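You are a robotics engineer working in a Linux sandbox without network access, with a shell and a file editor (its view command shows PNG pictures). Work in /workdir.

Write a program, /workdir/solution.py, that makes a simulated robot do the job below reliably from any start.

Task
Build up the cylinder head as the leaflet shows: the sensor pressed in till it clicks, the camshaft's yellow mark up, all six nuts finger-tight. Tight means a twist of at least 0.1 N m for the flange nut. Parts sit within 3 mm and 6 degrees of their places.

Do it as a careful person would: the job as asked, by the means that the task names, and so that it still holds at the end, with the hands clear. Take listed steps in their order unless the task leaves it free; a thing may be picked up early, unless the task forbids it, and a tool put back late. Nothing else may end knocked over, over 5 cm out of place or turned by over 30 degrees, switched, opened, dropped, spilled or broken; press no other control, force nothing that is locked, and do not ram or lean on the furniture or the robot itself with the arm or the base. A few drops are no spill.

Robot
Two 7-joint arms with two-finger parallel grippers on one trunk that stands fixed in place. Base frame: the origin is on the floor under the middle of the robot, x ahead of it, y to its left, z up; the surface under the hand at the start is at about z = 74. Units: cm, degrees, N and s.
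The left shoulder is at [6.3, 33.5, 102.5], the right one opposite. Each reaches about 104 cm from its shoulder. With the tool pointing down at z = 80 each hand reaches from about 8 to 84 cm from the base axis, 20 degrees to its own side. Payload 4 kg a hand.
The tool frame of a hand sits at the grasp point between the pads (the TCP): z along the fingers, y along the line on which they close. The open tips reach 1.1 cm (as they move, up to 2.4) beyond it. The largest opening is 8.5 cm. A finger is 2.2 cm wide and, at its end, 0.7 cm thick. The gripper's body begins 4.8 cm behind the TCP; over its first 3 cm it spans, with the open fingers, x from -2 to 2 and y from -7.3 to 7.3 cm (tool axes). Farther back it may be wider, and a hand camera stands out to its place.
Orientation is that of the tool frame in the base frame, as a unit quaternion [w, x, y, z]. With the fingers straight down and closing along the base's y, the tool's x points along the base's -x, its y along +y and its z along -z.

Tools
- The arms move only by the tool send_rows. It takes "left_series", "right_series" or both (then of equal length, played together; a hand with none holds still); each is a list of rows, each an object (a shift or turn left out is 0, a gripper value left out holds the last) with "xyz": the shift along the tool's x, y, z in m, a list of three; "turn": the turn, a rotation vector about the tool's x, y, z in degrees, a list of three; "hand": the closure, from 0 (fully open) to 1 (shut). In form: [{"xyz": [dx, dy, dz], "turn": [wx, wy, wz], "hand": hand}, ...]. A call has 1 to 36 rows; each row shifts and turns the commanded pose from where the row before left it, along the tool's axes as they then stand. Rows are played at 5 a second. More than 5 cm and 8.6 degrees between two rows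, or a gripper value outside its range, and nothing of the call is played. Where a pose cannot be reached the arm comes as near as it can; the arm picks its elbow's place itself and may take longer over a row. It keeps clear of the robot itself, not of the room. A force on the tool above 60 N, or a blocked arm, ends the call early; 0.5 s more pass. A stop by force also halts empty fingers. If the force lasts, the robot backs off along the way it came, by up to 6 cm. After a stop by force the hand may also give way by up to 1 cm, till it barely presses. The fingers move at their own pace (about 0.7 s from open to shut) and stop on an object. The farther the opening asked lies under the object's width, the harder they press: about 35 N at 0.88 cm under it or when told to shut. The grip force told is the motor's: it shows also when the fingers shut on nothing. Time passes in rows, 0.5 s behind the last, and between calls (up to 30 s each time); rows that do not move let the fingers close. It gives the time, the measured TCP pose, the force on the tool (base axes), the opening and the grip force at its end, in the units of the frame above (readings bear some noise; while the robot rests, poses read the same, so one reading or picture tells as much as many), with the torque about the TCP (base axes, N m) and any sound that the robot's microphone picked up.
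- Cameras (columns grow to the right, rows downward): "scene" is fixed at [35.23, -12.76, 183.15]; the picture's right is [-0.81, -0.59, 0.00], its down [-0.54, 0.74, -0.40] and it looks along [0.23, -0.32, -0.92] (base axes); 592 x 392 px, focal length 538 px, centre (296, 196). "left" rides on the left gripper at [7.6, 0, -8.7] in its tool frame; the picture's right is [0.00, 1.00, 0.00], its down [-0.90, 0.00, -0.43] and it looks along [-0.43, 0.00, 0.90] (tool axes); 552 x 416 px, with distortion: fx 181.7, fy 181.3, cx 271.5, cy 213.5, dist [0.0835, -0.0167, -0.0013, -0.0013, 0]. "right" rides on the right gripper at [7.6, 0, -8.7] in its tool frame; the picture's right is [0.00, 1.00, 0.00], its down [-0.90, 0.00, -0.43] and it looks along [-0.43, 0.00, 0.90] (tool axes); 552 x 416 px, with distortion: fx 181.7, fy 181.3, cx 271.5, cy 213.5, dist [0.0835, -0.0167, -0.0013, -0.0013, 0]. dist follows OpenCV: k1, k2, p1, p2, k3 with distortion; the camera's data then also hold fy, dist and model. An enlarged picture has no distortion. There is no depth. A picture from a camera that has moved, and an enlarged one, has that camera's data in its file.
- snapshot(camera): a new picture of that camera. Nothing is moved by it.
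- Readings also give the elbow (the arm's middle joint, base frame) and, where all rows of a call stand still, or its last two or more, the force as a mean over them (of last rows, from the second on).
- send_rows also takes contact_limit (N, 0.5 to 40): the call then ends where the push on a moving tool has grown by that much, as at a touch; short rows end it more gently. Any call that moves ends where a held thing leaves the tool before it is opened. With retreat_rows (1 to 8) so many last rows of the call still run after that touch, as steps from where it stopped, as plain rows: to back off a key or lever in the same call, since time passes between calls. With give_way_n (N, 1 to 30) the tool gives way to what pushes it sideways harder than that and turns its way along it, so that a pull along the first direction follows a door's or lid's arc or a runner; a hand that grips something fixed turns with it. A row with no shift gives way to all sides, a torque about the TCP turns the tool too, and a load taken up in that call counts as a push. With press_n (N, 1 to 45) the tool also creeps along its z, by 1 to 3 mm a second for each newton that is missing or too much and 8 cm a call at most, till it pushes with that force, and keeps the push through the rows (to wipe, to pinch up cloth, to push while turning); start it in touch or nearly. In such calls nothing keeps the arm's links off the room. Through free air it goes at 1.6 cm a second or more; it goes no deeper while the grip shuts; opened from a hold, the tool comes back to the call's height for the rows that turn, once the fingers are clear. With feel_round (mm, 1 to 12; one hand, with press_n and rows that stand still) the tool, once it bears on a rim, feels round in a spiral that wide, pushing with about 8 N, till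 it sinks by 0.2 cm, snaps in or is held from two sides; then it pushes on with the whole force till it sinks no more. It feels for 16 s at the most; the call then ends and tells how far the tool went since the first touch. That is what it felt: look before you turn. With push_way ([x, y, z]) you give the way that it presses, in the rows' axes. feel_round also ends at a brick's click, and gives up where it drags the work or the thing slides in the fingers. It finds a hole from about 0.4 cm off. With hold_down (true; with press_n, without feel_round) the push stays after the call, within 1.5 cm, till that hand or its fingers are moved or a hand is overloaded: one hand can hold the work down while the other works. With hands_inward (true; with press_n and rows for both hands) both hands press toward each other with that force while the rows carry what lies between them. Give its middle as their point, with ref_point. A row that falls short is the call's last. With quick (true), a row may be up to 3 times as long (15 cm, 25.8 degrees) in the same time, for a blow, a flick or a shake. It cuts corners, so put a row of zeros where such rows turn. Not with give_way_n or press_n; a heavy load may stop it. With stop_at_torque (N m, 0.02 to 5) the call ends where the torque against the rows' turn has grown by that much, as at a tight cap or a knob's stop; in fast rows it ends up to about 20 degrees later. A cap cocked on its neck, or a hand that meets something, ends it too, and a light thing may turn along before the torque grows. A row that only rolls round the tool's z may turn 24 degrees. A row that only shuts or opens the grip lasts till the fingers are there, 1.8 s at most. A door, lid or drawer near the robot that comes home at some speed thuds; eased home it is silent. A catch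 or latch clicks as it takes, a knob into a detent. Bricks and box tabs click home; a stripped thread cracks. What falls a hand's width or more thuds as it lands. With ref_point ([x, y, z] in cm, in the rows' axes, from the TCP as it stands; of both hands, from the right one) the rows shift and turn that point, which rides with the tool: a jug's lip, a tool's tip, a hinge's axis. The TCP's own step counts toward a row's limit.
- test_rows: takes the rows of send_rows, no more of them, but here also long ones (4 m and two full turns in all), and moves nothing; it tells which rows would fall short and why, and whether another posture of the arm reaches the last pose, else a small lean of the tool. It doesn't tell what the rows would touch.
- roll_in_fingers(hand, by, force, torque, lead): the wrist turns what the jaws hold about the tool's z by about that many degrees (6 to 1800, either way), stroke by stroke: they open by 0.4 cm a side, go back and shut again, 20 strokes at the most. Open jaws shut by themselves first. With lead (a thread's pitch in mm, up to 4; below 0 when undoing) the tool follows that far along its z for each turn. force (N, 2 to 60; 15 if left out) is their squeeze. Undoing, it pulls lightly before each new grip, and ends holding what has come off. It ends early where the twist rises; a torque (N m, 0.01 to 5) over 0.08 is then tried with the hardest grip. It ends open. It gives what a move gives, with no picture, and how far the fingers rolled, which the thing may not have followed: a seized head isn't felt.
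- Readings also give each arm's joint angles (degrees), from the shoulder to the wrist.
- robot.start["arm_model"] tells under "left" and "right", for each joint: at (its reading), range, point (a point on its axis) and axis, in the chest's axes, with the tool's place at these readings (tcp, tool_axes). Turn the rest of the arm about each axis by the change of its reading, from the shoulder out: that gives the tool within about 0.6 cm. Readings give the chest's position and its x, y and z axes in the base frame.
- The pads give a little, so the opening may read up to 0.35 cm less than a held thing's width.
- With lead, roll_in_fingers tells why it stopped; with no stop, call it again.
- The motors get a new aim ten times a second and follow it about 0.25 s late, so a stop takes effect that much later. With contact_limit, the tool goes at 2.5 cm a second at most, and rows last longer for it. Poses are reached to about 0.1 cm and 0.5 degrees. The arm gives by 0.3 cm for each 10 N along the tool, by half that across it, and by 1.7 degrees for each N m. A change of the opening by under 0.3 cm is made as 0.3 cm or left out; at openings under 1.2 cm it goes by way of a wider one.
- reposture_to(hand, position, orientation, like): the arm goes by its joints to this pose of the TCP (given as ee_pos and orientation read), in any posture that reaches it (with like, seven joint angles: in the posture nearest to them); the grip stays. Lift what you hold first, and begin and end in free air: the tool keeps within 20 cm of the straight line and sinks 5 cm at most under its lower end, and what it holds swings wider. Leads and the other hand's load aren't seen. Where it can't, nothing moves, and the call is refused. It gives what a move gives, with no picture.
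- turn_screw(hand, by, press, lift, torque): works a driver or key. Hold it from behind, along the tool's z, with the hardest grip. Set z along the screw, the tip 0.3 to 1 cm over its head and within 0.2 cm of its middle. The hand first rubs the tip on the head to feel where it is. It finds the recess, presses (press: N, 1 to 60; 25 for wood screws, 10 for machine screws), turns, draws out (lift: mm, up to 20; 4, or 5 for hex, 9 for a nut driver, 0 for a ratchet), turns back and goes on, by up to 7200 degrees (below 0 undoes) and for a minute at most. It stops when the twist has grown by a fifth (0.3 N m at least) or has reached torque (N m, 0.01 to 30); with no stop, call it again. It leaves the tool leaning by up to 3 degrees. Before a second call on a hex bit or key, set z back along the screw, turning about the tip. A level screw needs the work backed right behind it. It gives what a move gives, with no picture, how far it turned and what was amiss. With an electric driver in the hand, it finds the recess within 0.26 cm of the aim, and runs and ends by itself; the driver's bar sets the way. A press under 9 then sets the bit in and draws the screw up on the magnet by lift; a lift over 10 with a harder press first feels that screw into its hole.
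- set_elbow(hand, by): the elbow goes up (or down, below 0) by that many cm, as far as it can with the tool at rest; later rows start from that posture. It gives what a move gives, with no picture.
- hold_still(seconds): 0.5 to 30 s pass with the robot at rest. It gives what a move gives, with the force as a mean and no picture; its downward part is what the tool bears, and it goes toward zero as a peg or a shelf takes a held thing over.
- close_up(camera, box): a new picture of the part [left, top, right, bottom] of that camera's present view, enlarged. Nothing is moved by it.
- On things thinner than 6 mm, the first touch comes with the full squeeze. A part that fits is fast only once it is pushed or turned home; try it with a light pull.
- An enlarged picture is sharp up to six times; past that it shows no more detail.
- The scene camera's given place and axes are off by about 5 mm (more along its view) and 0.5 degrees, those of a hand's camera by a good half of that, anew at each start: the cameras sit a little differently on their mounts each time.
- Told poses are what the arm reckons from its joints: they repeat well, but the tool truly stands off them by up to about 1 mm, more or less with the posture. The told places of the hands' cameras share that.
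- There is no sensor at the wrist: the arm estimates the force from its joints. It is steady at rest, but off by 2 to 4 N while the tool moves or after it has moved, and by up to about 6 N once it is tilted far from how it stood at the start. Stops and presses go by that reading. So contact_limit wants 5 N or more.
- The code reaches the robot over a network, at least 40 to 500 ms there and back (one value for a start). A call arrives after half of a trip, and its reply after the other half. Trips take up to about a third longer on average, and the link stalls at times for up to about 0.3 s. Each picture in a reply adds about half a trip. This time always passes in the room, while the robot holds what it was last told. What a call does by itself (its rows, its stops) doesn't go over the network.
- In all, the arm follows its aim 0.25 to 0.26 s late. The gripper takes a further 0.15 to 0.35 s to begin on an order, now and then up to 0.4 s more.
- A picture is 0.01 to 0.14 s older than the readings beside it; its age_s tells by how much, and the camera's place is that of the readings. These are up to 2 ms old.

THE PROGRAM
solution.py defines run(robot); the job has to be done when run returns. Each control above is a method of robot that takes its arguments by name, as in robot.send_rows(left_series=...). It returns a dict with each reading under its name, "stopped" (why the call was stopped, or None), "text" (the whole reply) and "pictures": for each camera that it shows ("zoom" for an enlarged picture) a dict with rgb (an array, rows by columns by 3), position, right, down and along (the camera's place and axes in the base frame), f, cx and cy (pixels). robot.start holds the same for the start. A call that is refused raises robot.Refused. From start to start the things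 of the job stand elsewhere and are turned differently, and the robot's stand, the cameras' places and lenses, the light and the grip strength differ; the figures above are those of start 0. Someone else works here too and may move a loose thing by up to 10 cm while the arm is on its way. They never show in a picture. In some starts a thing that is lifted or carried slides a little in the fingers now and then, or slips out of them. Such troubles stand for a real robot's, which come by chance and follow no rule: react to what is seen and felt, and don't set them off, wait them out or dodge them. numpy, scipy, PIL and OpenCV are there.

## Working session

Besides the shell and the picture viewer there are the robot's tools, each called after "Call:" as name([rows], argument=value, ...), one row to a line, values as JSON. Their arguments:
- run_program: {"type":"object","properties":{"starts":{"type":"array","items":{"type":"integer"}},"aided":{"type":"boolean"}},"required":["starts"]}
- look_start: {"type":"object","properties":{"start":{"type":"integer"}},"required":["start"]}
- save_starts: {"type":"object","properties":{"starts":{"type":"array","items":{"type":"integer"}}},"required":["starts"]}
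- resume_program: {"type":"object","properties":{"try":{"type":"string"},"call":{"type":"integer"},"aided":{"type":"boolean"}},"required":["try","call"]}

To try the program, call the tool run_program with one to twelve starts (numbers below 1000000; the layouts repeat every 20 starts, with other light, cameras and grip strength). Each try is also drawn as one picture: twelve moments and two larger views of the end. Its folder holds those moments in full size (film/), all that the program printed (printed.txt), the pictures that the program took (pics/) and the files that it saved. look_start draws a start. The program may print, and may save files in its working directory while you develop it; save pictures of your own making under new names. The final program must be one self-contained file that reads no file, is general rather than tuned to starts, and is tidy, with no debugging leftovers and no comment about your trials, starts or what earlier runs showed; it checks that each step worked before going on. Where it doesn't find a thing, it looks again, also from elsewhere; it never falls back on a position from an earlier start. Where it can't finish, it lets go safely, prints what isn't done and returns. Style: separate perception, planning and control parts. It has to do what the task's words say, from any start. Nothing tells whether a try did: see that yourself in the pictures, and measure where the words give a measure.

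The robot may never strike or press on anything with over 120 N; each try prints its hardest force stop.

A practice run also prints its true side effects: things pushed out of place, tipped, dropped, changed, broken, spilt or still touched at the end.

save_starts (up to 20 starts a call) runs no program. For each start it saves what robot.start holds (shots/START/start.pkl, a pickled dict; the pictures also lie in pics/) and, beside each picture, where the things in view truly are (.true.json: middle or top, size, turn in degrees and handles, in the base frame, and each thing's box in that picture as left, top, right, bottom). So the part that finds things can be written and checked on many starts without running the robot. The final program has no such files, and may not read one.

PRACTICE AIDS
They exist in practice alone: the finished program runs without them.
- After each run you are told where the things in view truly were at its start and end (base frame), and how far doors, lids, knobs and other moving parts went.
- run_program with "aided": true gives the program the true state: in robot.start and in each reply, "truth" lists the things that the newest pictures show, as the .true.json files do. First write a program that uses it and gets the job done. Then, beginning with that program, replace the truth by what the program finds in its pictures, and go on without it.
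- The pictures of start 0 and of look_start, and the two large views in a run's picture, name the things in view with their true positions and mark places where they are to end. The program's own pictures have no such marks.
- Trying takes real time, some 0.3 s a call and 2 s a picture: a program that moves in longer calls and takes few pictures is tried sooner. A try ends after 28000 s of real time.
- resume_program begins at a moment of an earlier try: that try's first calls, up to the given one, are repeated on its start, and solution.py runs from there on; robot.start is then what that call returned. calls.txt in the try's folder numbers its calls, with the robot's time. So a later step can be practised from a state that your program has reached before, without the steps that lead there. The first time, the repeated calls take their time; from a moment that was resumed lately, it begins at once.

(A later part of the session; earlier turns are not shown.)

```bash
cd /workdir && ls && wc -l src/*.py
```

```text
__pycache__
a1.py
a10.py
a11.py
a12.py
a13.py
a14.py
a15.py
a16.py
a17.py
a18.py
a19.py
a2.py
a20.py
a3.py
a4.py
a5.py
a6.py
a7.py
a8.py
a9.py
b1.py
b2.py
b3.py
b4.py
both.sh
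build.sh
bund.pkl
bund.py
dev0.py
dv.py
ed.py
exp_arm.py
fing.pkl
fitdev.py
fitfing.py
fithead.py
fithead2.py
fitparts.py
fp2.py
gmm.py
grid.py
head_p.pkl
heads.pkl
heads20.pkl
hook.py
lab.py
leaf.py
lib.py
mkscenes.py
mont.py
pfit.py
pics
rp.py
runs
scenes
seg.sh
shots
solution.py
src
src_v1
src_v2
src_v3
src_v4
start0
stub.py
t1.py
t2.py
t3.py
t4.py
t5.py
tr.py
tri.py
v
   101 src/00_geometry.py
   426 src/10_models.py
    90 src/15_kinds.py
   320 src/20_pictures.py
   312 src/25_scene.py
    54 src/27_checks.py
   114 src/30_reach.py
   312 src/33_holds.py
    65 src/35_routes.py
   124 src/40_arm.py
   431 src/50_job.py
  2349 total
```

```bash
cd /workdir && cat src/00_geometry.py src/10_models.py src/15_kinds.py
```

```text
"""Builds up a cylinder head: lash adjusters, roller followers, sensor, camshaft, caps, nuts.

Units are cm, degrees, N and s. Poses are 4 x 4 matrices.
The file has five parts: geometry, models, perception, planning and control.
"""
from collections import Counter
from dataclasses import dataclass
from functools import cached_property, lru_cache
from itertools import product

import cv2
import numpy as np
from scipy import fft
from scipy.spatial.transform import Rotation

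# ======================================================================================
# Geometry
# ======================================================================================

X, Y, Z = np.eye(3)


def unit(v):
    v = np.asarray(v, float)
    return v / (np.linalg.norm(v, axis=-1, keepdims=True) + 1e-12)


def pose_of(rotation=np.eye(3), position=(0, 0, 0)):
    pose = np.eye(4)
    pose[:3, :3], pose[:3, 3] = rotation, position
    return pose


def shift(x=0.0, y=0.0, z=0.0):
    return pose_of(position=(x, y, z))


def turn(axis, angle):
    return pose_of(cv2.Rodrigues(unit(axis) * np.radians(angle))[0])


def nudge(step):
    """The pose made of a shift step[:3] and a rotation vector step[3:]."""
    return pose_of(cv2.Rodrigues(np.radians(np.asarray(step[3:], float)))[0], step[:3])


def inverse(pose):
    back = pose[:3, :3].T
    return pose_of(back, -back @ pose[:3, 3])


def carry(pose, points):
    return np.asarray(points, float) @ pose[:3, :3].T + pose[:3, 3]


def moved(pose, offset):
    """The pose shifted by an offset that is given in the outer frame."""
    return pose_of(pose[:3, :3], pose[:3, 3] + offset)


def step_between(a, b):
    """Shift and rotation vector that lead from pose a to pose b, in a's axes."""
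    change = inverse(a) @ b
    return np.r_[change[:3, 3], Rotation.from_matrix(change[:3, :3]).as_rotvec(degrees=True)]


def gap_between(a, b):
    """Distance and angle between two poses."""
    step = step_between(a, b)
    return np.linalg.norm(step[:3]), np.linalg.norm(step[3:])


def angle_between(a, b):
    return np.degrees(np.arccos(np.clip(np.sum(unit(a) * unit(b), -1), -1, 1)))


def angle_about(axis, a, b):
    """The signed angle from a to b, seen along the axis."""
    a, b = a - axis * (a @ axis), b - axis * (b @ axis)
    return np.degrees(np.arctan2(np.linalg.det([a, b, axis]), a @ b))


def aligning(a, b):
    """The smallest rotation that turns direction a into direction b."""
    axis = np.cross(a, b)
    if np.linalg.norm(axis) < 1e-9:
        axis = np.cross(a, X if abs(unit(a)[0]) < 0.9 else Y)
    return turn(axis, angle_between(a, b))


def wrapped(angle, period=360.0):
    return (angle + period / 2) % period - period / 2


def heading(direction):
    return np.degrees(np.arctan2(direction[1], direction[0]))


def pointing_down(position, yaw):
    """The tool pose with the fingers straight down and the camera on the side of yaw."""
    return moved(turn(Z, yaw) @ turn(X, 180), position)


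# ======================================================================================
# Models: the shapes of the parts, the fixtures and the gripper
# ======================================================================================
#
# A body is a set of convex prisms and an outline. Each row of an outline is one sample of
# an edge: its point (3), its tangent (3), the radius of the cylinder whose flank it stands
# for (0 for a sharp edge) and how deep it lies sunk in a hole.

MATERIALS = ("bench", "wood", "plate", "alloy", "steel", "dark", "brass", "blue", "paper")
ROUND = 12
NO_EDGES = np.zeros((0, 8))


def lifted(flat, height, axis):
    """Points of a cross-section, put at a height along one of the axes."""
    flat = np.atleast_2d(np.asarray(flat, float))
    return np.roll(np.c_[np.full(len(flat), float(height)), flat], axis, axis=1)


def polygon(corners, radius, centre=(0, 0), arc=None):
    angles = np.radians(np.linspace(*(arc or (0, 360)), corners, endpoint=bool(arc)))
    return centre + radius * np.c_[np.cos(angles), np.sin(angles)]


def line(a, b, flank=0.0):
    a, b = np.asarray(a, float), np.asarray(b, float)
    count = int(np.ceil(7 * np.linalg.norm(b - a) ** 0.6))
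    along = (np.arange(count)[:, None] + 0.5) / count
    return np.c_[a + along * (b - a), np.tile([*unit(b - a), flank, 0.0], (count, 1))]


def path(*points):
    return np.vstack([line(a, b) for a, b in zip(points, points[1:])])


def loop(section, height, axis=2):
    points = lifted(section, height, axis)
    return path(*points, points[0])


def ring(radius, height, axis=2, centre=(0, 0), arc=(0, 360), sunk=0.0):
    count = int(np.ceil(30 * radius ** 0.6 * (arc[1] - arc[0]) / 360))
    angles = np.radians(arc[0] + (arc[1] - arc[0]) * (np.arange(count) + 0.5) / count)
    spokes = np.c_[np.cos(angles), np.sin(angles)]
    return np.c_[lifted(centre + radius * spokes, height, axis),
                 lifted(spokes[:, ::-1] * [-1, 1], 0, axis), np.tile([0.0, sunk], (count, 1))]


@dataclass
class Body:
    corners: np.ndarray     # prisms x 2 ROUND x 3
    planes: np.ndarray      # prisms x (ROUND + 2) x 4; inside, normal . point + offset < 0
    materials: np.ndarray
    outline: np.ndarray

    def at(self, pose):
        outline = self.outline.copy()
        outline[:, :3] = carry(pose, outline[:, :3])
        outline[:, 3:6] = outline[:, 3:6] @ pose[:3, :3].T
        return Body(carry(pose, self.corners), self.planes @ inverse(pose), self.materials, outline)

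    def with_edges(self, *edges):
        return Body(self.corners, self.planes, self.materials, np.vstack([self.outline, *edges]))

    def plain(self):
        """The same prisms without an outline."""
        return Body(self.corners, self.planes, self.materials, NO_EDGES)

    def outlined_above(self, height):
        return self.plain().with_edges(self.outline[self.outline[:, 2] > height])

    def only(self, chosen):
        return Body(self.corners[chosen], self.planes[chosen], self.materials[chosen], NO_EDGES)

    @property
    def points(self):
        return self.corners.reshape(-1, 3)

    def skin(self, spacing):
        """Points that cover the prisms' surfaces."""
        def steps(length):
            return np.linspace(0, 1, int(np.ceil(length / spacing)) + 1)

        points = []
        for corners in self.corners:
            low, rise = corners[:ROUND], corners[ROUND] - corners[0]
            rim = np.vstack([a + np.outer(steps(np.linalg.norm(b - a)), b - a) for a, b in zip(low, np.roll(low, -1, 0))])
            spokes = rim - rim.mean(0)
            end = np.vstack([rim - part * spokes for part in steps(np.linalg.norm(spokes, axis=1).min())])
            points += [*(rim + part * rise for part in steps(np.linalg.norm(rise))), end, end + rise]
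        points = np.vstack(points)
        points = points[~self.contains(points, -0.05)]
        return points[np.sort(np.unique(np.round(points / spacing * 2), return_index=True, axis=0)[1])]

    def contains(self, points, margin):
        """Whether each point lies in one of the prisms, or within the margin of one."""
        heights = np.float32(points) @ np.float32(self.planes[..., :3].reshape(-1, 3).T)
        heights = heights.reshape(*heights.shape[:-1], *self.planes.shape[:2]) + np.float32(self.planes[..., 3])
        return heights.max(-1).min(-1) < margin

    def crossings(self, starts, directions, shrink=0.0):
        """How far along each ray it enters and leaves each prism (rays x prisms)."""
        flat = self.planes.reshape(-1, 4).astype(np.float32)
        shape = (-1, *self.planes.shape[:2])
        height = (np.float32(starts) @ flat[:, :3].T + flat[:, 3] + shrink).reshape(shape)
        rate = (np.float32(directions) @ flat[:, :3].T).reshape(shape)
        reach = -height / np.where(np.abs(rate) < 1e-6, np.float32(1e-6), rate)
        enters = rate <= -1e-6
        return np.where(enters, reach, -np.inf).max(2), np.where(enters, np.inf, reach).min(2)


def join(*bodies):
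    return Body(*(np.concatenate([getattr(body, name) for body in bodies])
                  for name in ("corners", "planes", "materials", "outline")))


def prism(material, section, low, high, axis=2):
    """A convex cross-section, drawn out along one of the axes."""
    section = np.asarray(section, float)
    sides = np.roll(section, -1, 0) - section
    normals = unit(sides[:, ::-1] * [1, -1])
    normals *= np.sign(np.sum(normals * (section - section.mean(0)), 1))[:, None]
    order = np.minimum(np.arange(ROUND), len(section) - 1)
    walls = np.c_[lifted(normals, 0, axis), -np.sum(normals * section, 1)][order]
    planes = np.vstack([walls, [*np.eye(3)[axis], -high], [*-np.eye(3)[axis], low]])
    ends = lifted(section, low, axis), lifted(section, high, axis)
    outline = np.vstack([loop(section, low, axis), loop(section, high, axis), *map(line, *ends)])
    return Body(np.vstack([end[order] for end in ends])[None], planes[None],
                np.array([MATERIALS.index(material)]), outline)


def rectangle(a, b):
    return [(a[0], b[0]), (a[1], b[0]), (a[1], b[1]), (a[0], b[1])]


def box(material, x, y, z):
    return prism(material, rectangle(x, y), *z)


def cylinder(material, radius, low, high, axis=2, centre=(0, 0)):
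    ends = lifted(centre, low, axis)[0], lifted(centre, high, axis)[0]
    return prism(material, polygon(ROUND, radius, centre), low, high, axis).plain().with_edges(
        ring(radius, low, axis, centre), ring(radius, high, axis, centre),
        line(*ends, radius), line(*ends, -radius))


def bar(material, a, b, radius, across):
    """A link with blunt ends from a to b in the y-z plane."""
    along = unit(np.subtract(b, a)) * radius
    side = along[::-1] * [1, -1]
    section = [a + side, b + side, b + along + side / 2, b + along - side / 2,
               b - side, a - side, a - along - side / 2, a - along + side / 2]
    return prism(material, section, -across, across, 0).plain()


def socket(radius, top, centre=(0, 0)):
    """The dark mouth of a hole."""
    return cylinder("dark", radius, top - 0.01, top, centre=centre).plain().with_edges(
        ring(radius, top, centre=centre))


def both(half):
    return -half, half


# --- The head. Its x runs along the camshaft, its y to the back; z is zero on the bench.

VALVE_X = (-7.0, -3.5, 3.5, 7.0)
TOWER_X = (-10.5, 0.0, 10.5)
BORE_Y, STUD_Y = -2.2, 2.4
BOSS = (8.8, 4.6)
PLATE_TOP, DECK, RAIL_TOP, BOSS_TOP, CAM_AXIS, STUD_TOP = 0.8, 6.2, 7.2, 8.4, 11.3, 14.25
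REST_AXIS = 4.1


def head_body():
    pieces = [box("plate", both(15.9), both(7.2), (0, PLATE_TOP)),
              box("alloy", both(12.4), both(6.0), (PLATE_TOP, DECK)).plain(),
              box("alloy", both(9.35), (-3.2, -1.2), (DECK, RAIL_TOP)),
              cylinder("alloy", 1.0, DECK, BOSS_TOP, centre=BOSS)]
    edges = [loop(rectangle(both(12.4), both(6.0)), 7.0), ring(0.72, BOSS_TOP, centre=BOSS),
             loop(rectangle(both(11.8), both(5.4)), 7.0)]
    for side in (-1, 1):
        pieces += [box("alloy", both(12.4), sorted((5.4 * side, 6.0 * side)), (DECK, 7.0)).plain(),
                   box("alloy", sorted((11.8 * side, 12.4 * side)), both(6.0), (DECK, 7.0)).plain()]
        pieces += [cylinder("alloy", 0.8, PLATE_TOP, 1.5, centre=(x, 5.8 * side)).plain()
                   for x in both(14.3)]
    for x in (*both(8.0), *both(2.25)):
        pieces.append(cylinder("dark", 0.38, -7.3, -6.0, 1, (3.45, x)).plain())
    for x in VALVE_X:
        valve = (x, -BORE_Y)
        pieces += [cylinder("dark", 1.15, DECK, 7.7, centre=valve).plain(),
                   cylinder("alloy", 1.25, 7.7, 7.9, centre=valve).plain(),
                   cylinder("alloy", 0.3, 7.9, 8.55, centre=valve).plain()]
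        edges += [ring(1.25, 7.9, centre=valve), ring(0.3, 8.55, centre=valve),
                  ring(0.74, RAIL_TOP, centre=(x, BORE_Y)),
                  ring(0.62, RAIL_TOP - 0.2, centre=(x, BORE_Y), sunk=0.4)]
    for x in TOWER_X:
        faces = (x - 0.9, x + 0.9)
        pieces.append(box("alloy", faces, both(3.27), (DECK, CAM_AXIS - 1.225)).plain())
        edges += [ring(1.225, face, 0, (0, CAM_AXIS), arc=(180, 360)) for face in faces]
        for side in (-1, 1):
            post = sorted((1.225 * side, 3.27 * side))
            pieces += [box("alloy", faces, post, (CAM_AXIS - 1.225, CAM_AXIS)).plain(),
                       cylinder("dark", 0.4, CAM_AXIS, STUD_TOP, centre=(x, STUD_Y * side))]
            edges += [loop(rectangle(faces, post), CAM_AXIS)]
            edges += [line((face, 3.27 * side, DECK), (face, 3.27 * side, CAM_AXIS)) for face in faces]
    return join(*pieces).with_edges(*edges)


def rest_body():
    pieces = [box("wood", both(11.75), both(2.6), (0, 0.65))]
    for x in (-10.5, 10.5):
        for side in (-1, 1):
            jaw = np.array([(0, 0.65), (2.6, 0.65), (2.6, 4.4), (2.0, 4.4), (0, 2.4)]) * (side, 1)
            pieces.append(prism("wood", jaw, x - 0.7, x + 0.7, 0).plain().with_edges(
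                *(path(*lifted(jaw[1:], face, 0)) for face in (x - 0.7, x + 0.7)),
                *map(line, lifted(jaw[2:4], x - 0.7, 0), lifted(jaw[2:4], x + 0.7, 0))))
    return join(*pieces)


def tray_body():
    return join(box("wood", both(8.5), both(7.0), (0, 0.85)), box("wood", both(8.0), (3.3, 6.3), (0.85, 2.2)),
                *(socket(0.655, 2.2, (x, 4.8)) for x in (-6, -2, 2, 6)))


def block_body():
    return join(box("wood", both(2.2), both(2.2), (0, 2.1)), socket(0.76, 2.1))


def leaflet_body():
    return box("paper", both(21.0), (0, 0.4), (0.7, 30.4)).at(turn(X, -30))


# --- The parts, each upright as it sits in the head.

def adjuster_body():
    return join(cylinder("steel", 0.6, 0.1, 1.18), cylinder("dark", 0.6, 1.18, 1.475).plain(),
                cylinder("steel", 0.6, 1.475, 2.9), cylinder("steel", 0.45, 2.9, 3.41),
                cylinder("steel", 0.29, 3.41, 3.6).plain()).with_edges(ring(0.29, 3.6))


def follower_body():
    cheek = [(-1.32, 0), (2.93, 0), (2.93, 0.79), (0.88, 1.37), (-1.32, 1.37)]
    pieces = [box("dark", both(0.7), (-2.93, -1.32), (0, 0.88)).plain(),
              box("dark", both(0.5), (1.2, 2.85), (0.3, 0.72)).plain(),
              cylinder("steel", 0.84, -0.46, 0.46, 0, (0, 0.885)),
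              cylinder("brass", 0.6, 0.88, 1.2, centre=(0, -2.15)).plain(),
              cylinder("brass", 0.38, 1.2, 1.45, centre=(0, -2.15)).plain()]
    edges = [ring(0.6, 1.0, centre=(0, -2.15)), line((-0.5, 1.2, 0.72), (0.5, 1.2, 0.72))]
    edges += [line((-0.7, y, z), (0.7, y, z)) for y, z in ((-2.93, 0), (-2.93, 0.88), (2.9, 0.75))]
    for side in (-1, 1):
        pieces.append(prism("dark", cheek, *sorted((0.5 * side, 0.7 * side)), 0).plain())
        edges += [loop([(-2.93, 0), *cheek[1:], (-1.32, 0.88), (-2.93, 0.88)], 0.7 * side, 0),
                  path(*lifted(cheek[2:], 0.5 * side, 0)), ring(0.3, 0.7 * side, 0, (0, 0.885))]
    return join(*pieces).with_edges(*edges)


def sensor_body():
    return join(cylinder("dark", 0.69, -1.45, 0), cylinder("dark", 0.936, 0, 2.48),
                cylinder("blue", 0.643, 2.48, 3.56), cylinder("dark", 0.555, -1.62, -1.45).plain()
                ).with_edges(ring(0.555, -1.62), ring(0.69, -0.56), ring(0.69, -0.77))


LOBE_BASE, LOBE_NOSE, LOBE_THROW, LOBE_HALF_WIDTH = 1.295, 0.975, 0.91, 0.555
LOBE_ANGLES = (29, 145, 170, 5)


def lobe_body(x):
    """A cam whose nose points along y."""
    flank = np.degrees(np.arccos((LOBE_BASE - LOBE_NOSE) / LOBE_THROW))
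    arcs = ((LOBE_NOSE, (LOBE_THROW, 0), both(flank)), (LOBE_BASE, (0, 0), (flank, 360 - flank)))
    section = np.vstack([polygon(count, radius, centre, arc) for count, (radius, centre, arc) in zip((4, 8), arcs)])
    faces = x - LOBE_HALF_WIDTH, x + LOBE_HALF_WIDTH
    edges = [line(*lifted(section[ends], face, 0)) for face in faces for ends in ([3, 4], [-1, 0])]
    for radius, centre, arc in arcs:
        edges += [ring(radius, face, 0, centre, arc) for face in faces]
        edges += [line((faces[0], *centre), (faces[1], *centre), side) for side in both(radius)]
    return prism("alloy", section, *faces, 0).plain().with_edges(*edges)


def camshaft_body():
    pieces = [cylinder("dark", 3.15, -13.85, -13.44, 0).plain(),
              cylinder("alloy", 0.9, -14.4, -13.85, 0).plain(),
              box("brass", (-14.02, -13.42), both(0.41), (1.7, 3.28))]
    bands = [(x - 0.98, x + 0.98, 1.2) for x in TOWER_X] + [(-1.39, -1.17, 1.55), (1.17, 1.39, 1.55)]
    pieces += [cylinder("alloy", radius, low, high, 0) for low, high, radius in bands]
    pieces += [lobe_body(x).at(turn(X, angle)) for x, angle in zip(VALVE_X, LOBE_ANGLES)]
    ends = [-13.44, 11.96, *np.ravel(np.array(bands)[:, :2]), *np.add.outer(VALVE_X, both(LOBE_HALF_WIDTH)).flat]
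    pieces += [cylinder("dark", 0.94, low, high, 0) for low, high in np.sort(ends).reshape(-1, 2) if high - low > 0.3]
    return join(*pieces)


def cap_body():
    pieces = [box("alloy", both(0.885), span, (low, 1.8)).plain()
              for span, low in (((-3.265, -1.1), 0), (both(1.1), 1.1), ((1.1, 3.265), 0))]
    edges = [loop(rectangle(both(0.885), both(3.265)), 1.8)]
    for side in (-1, 1):
        foot = lifted(rectangle(both(0.885), (1.225 * side, 3.265 * side)), 0, 2)
        edges += [path(*foot, foot[0]), *(line(corner, corner + 1.8 * Z) for corner in foot[2:]),
                  ring(1.225, 0.885 * side, 0, arc=(0, 180), sunk=0.3),
                  *(ring(0.45, z, centre=(0, STUD_Y * side)) for z in (0, 1.8))]
    return join(*pieces).with_edges(*edges)


def nut_body():
    flats, top = polygon(6, 0.74), polygon(6, 0.705)
    return join(cylinder("brass", 0.845, 0, 0.19), prism("brass", top, 0.19, 1.1).plain()).with_edges(
        loop(flats, 0.19), *map(line, lifted(flats, 0.19, 2), lifted(flats, 1.05, 2)), loop(top, 1.1),
        ring(0.43, 0), ring(0.46, 1.1))


# --- The gripper, in the tool frame.

FULL_OPENING = 8.52
PAD_LENGTH, PAD_HALF_WIDTH = 3.75, 1.1
CAMERA_MOUNT = shift(7.66, 0, -8.7) @ turn(Y, -25.48) @ turn(Z, 90)


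def fingertip(opening):
    """How far the fingertips reach beyond the TCP."""
    return np.sqrt(5.73 ** 2 - (opening / 2 - 0.55) ** 2) - 3.275


def fingers(opening):
    half, tip = opening / 2, fingertip(opening)
    knuckle = np.array([half + 2.5, tip - 5.05])
    driver = np.array([5.7, -6.55]) + np.array([0.5, -2.15]) * opening / FULL_OPENING
    finger = join(
        box("dark", both(PAD_HALF_WIDTH), (half, half + 0.7), (tip - PAD_LENGTH, tip)),
        prism("dark", [(half + 0.7, tip - 0.65), (half + 1.3, tip - 0.95),
                       (half + 1.4, tip - 4.4), (half + 0.7, tip - 4.4)], -0.7, 0.7, 0),
        bar("dark", np.array([half + 0.75, tip - 4.4]), knuckle, 0.6, 1.4),
        bar("dark", knuckle, driver, 0.6, 1.4),
        bar("dark", driver, np.array([3.05, -9.0]), 0.6, 1.4),
        bar("dark", np.array([1.3, -7.7]), np.array([half + 0.75, tip - 4.4]), 0.6, 1.9))
    return join(finger, finger.at(turn(Z, 180)))


PALM = join(box("dark", both(1.1), both(1.55), (-5.7, -4.8)), box("dark", both(2.0), both(2.6), (-7.3, -5.65)))
WRIST = join(box("dark", both(3.0), both(3.8), (-10.0, -7.3)), cylinder("dark", 3.9, -14.0, -10.0),
             box("dark", (-5.4, -2.9), both(1.5), (-11.9, -8.3)),
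             box("dark", (3.0, 9.8), both(1.3), (-11.5, -8.3)),
             box("dark", (0, 8.0), both(4.7), (-16.7, -13.8)), cylinder("dark", 4.4, -24.0, -14.0),
             cylinder("dark", 6.0, -37.0, -24.0))


def gripper_marks():
    """The edges of the wide open gripper that its own camera sees."""
    half = np.vstack([
        line((1.1, 4.929, -2.5), (1.1, 4.929, 0.5)), line((1.1, 4.415, -2.5), (1.1, 4.415, 0.5)),
        line((1.1, 4.48, 0.785), (1.1, 4.86, 0.785)), line((1.1, 4.48, -2.631), (1.1, 4.86, -2.631)),
        line((-1.1, 4.272, -2.4), (-1.1, 4.272, 0.5)), line((-0.7, 4.272, 1.126), (0.7, 4.272, 1.126)),
        path((1.052, 0, -5.062), (1.052, 0.786, -4.851), (1.052, 1.533, -4.851), (1.052, 1.533, -5.1)),
        ring(0.117, 1.716, 0, (3.07, -5.671))])
    return PALM.only([]).with_edges(half, half * [1, -1, 1, 1, -1, 1, 1, 1])


class Relief:
    """The heights of the tops of things, on a level grid whose corner is the frame."""

    def __init__(self, frame, cell, heights):
        self.frame, self.cell, self.heights = frame, cell, heights
        self.to_cells = np.float32(inverse(frame)[:2] / cell)
        self.widenings = {}

    def cells(self, points):
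        return np.float32(points) @ self.to_cells[:, :3].T + self.to_cells[:, 3]

    def points(self, cells):
        return carry(self.frame, lifted(np.multiply(cells, self.cell), 0, 2))

    def raised_by(self, *bodies):
        heights = self.heights.copy()
        for body in bodies:
            cells = self.cells(body.corners)
            lows = np.maximum(np.int32(cells.min(1)), 0)
            highs = np.minimum(np.int32(cells.max(1)) + 2, heights.shape[::-1])
            for index in np.flatnonzero(np.all(highs > lows, 1)):
                area = tuple(slice(low, high) for low, high in zip(lows[index], highs[index]))[::-1]
                starts = self.points(np.mgrid[area][::-1].reshape(2, -1).T) * [1, 1, 0]
                enter, leave = body.only([index]).crossings(starts, [Z], -0.03)
                tops = np.where(leave > enter, leave - 0.03, 0).reshape(heights[area].shape)
                heights[area] = np.maximum(heights[area], tops)
        return Relief(self.frame, self.cell, heights)

    def hollowed(self, body):
        """The relief without what reaches up into the body from below."""
        covered = Relief(self.frame, self.cell, 0 * self.heights).raised_by(body).heights > 0
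        return Relief(self.frame, self.cell, np.minimum(
            self.heights, np.where(covered, body.points[:, 2].min(), np.inf), dtype=np.float32))

    def around(self, point, half):
        """The square part that reaches that far from the point."""
        corner, size = np.round(self.cells(point) - half / self.cell), int(2 * half / self.cell)
        heights = cv2.warpAffine(self.heights, np.c_[np.eye(2), -corner], (size, size),
                                 flags=cv2.INTER_NEAREST, borderMode=cv2.BORDER_REPLICATE)
        return Relief(self.frame @ shift(*corner * self.cell), self.cell, heights)

    def coarser(self, factor):
        heights = cv2.dilate(self.heights, np.ones((factor | 1,) * 2, np.uint8))
        return Relief(self.frame, self.cell * factor, heights[::factor, ::factor].copy())

    def widened(self, margin):
        if margin not in self.widenings:
            change = cv2.dilate if margin > 0 else cv2.erode
            self.widenings[margin] = Relief(self.frame, self.cell, change(self.heights, disc(abs(margin) / self.cell)))
        return self.widenings[margin]

    def clearance(self, poses, points):
        """For each pose, how far the lowest of the points that it carries stays above the tops."""
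        points = np.float32(np.c_[points, np.ones(len(points))].T)
        least = [np.zeros(0)]
        for start in range(0, len(poses), 200):
            some = np.float32(poses[start:start + 200])
            columns, rows = ((axis @ some) @ points for axis in self.to_cells)
            tops = cv2.remap(self.heights, columns, rows, cv2.INTER_NEAREST, borderMode=cv2.BORDER_REPLICATE)
            least.append((some[:, 2] @ points - tops).min(1))
        return np.concatenate(least)


def disc(radius):
    size = 2 * int(round(radius)) + 1
    return cv2.getStructuringElement(cv2.MORPH_ELLIPSE, (size, size))


# --- What the program knows about each kind of thing.

@dataclass
class Pinch:
    """Two opposite faces of a part. The frame lies midway, with its y across them."""
    frame: np.ndarray
    width: float
    half: tuple             # how far the faces reach along the frame's x and z
    sweep: float = 360.0    # the leans about its y that differ from each other


@dataclass(eq=False)
class Kind:
    name: str
    body: Body
    middle: tuple           # centre of mass
    turns: int              # into how many equal steps a turn about its z leaves it alike
    rests: list             # the ways in which it can lie on a flat top, each with its like turns
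    pinches: tuple = ()
    play: float = 0.7       # how far the fingers have to open to be free of it
    mass: float = 0.0       # kg, where it matters

    @cached_property
    def skin(self):
        return self.body.skin(0.5)

    @cached_property
    def radius(self):
        return np.linalg.norm(self.skin - self.middle, axis=1).max()

    def laid(self, rest, yaw, spot):
        """Its pose when it lies in that way, with its middle over the spot."""
        pose = turn(Z, yaw) @ rest @ shift(*-np.array(self.middle))
        return moved(pose, np.add(spot, [0, 0, -carry(pose, self.body.points)[:, 2].min()]))


UPRIGHT, OVERTURNED, ON_SIDE, ENDWAYS = np.eye(4), turn(Y, 180), turn(Y, 90), turn(X, 90)
ANY_TURN = 16

ADJUSTER = Kind("lash adjuster", adjuster_body(), (0, 0, 1.7), ANY_TURN,
                [(UPRIGHT, ANY_TURN), (ON_SIDE, 1)],
                [Pinch(shift(z=1.5), 1.2, (0, 1.35), 181), Pinch(shift(z=3.16), 0.9, (0, 0.26), 181),
                 Pinch(shift(z=1.85) @ ENDWAYS, 3.5, (0.2, 0.2), 20)])
FOLLOWER = Kind("roller follower", follower_body(), (0, -0.1, 0.65), 1,
                [(UPRIGHT, 1), (ON_SIDE, 1), (turn(Y, -90), 1), (OVERTURNED @ turn(X, -7), 1)],
                [Pinch(shift(z=0.6) @ turn(Z, 90), 1.4, (2.9, 0.6)), Pinch(shift(z=0.4), 5.86, (0.7, 0.4)),
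                 Pinch(shift(z=0.86) @ ENDWAYS, 1.72, (0.46, 0))])
SENSOR = Kind("sensor", sensor_body(), (0, 0, 1.0), ANY_TURN,
              [(UPRIGHT, ANY_TURN), (ON_SIDE, 1)],
              [Pinch(shift(z=1.25), 1.87, (0, 1.2), 181), Pinch(shift(z=0.97) @ ENDWAYS, 5.18, (0.4, 0.4), 20)])
CAMSHAFT = Kind("camshaft", camshaft_body(), (-2.5, 0, 0), 1, [(UPRIGHT, 1)], play=2.0, mass=0.7)
CAP = Kind("bearing cap", cap_body(), (0, 0, 1.0), 2, [(UPRIGHT, 2), (ON_SIDE, 1), (OVERTURNED, 2)],
           [Pinch(shift(z=0.9) @ turn(Z, 90), 1.8, (3.3, 0.9), 181), Pinch(shift(z=0.9), 6.6, (0.9, 0.9), 181)])
NUT = Kind("flange nut", nut_body(), (0, 0, 0.5), 6, [(UPRIGHT, 6), (OVERTURNED, 6), (turn(X, -101), 1)],
           [Pinch(shift(z=0.65), 1.3, (0.35, 0.45), 181), Pinch(shift(z=0.1) @ turn(Z, 90), 1.69, (0.1, 0.1), 181)])
SMALL_KINDS = (ADJUSTER, FOLLOWER, SENSOR, CAP, NUT)

HEAD = Kind("cylinder head", head_body(), (0, 0, 0), 1, [(UPRIGHT, 1)])
LEAFLET = Kind("leaflet", leaflet_body(), (0, 0, 0), 1, [(UPRIGHT, 1)])
TRAY = Kind("tray", tray_body(), (0, 0, 0), 1, [(UPRIGHT, 1)])
REST = Kind("camshaft rest", rest_body(), (0, 0, 0), 2, [(UPRIGHT, 2)])
BLOCK = Kind("block", block_body(), (0, 0, 0), 4, [(UPRIGHT, 4)])
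WOODEN_KINDS = (TRAY, REST, BLOCK)


@dataclass(eq=False)
class Thing:
    kind: Kind
    pose: np.ndarray
    support: float = 1.0    # the share of its outline that the last picture bore out
    samples: int = 0        # how much of its outline that picture showed

    @property
    def evidence(self):
        """How much more of its outline lay on edges than chance would have it."""
        return self.samples * (self.support - 0.35)

    @property
    def body(self):
        return self.kind.body.at(self.pose)

    @property
    def middle(self):
        return carry(self.pose, self.kind.middle)

    @property
    def skin(self):
        return carry(self.pose, self.kind.skin)
```

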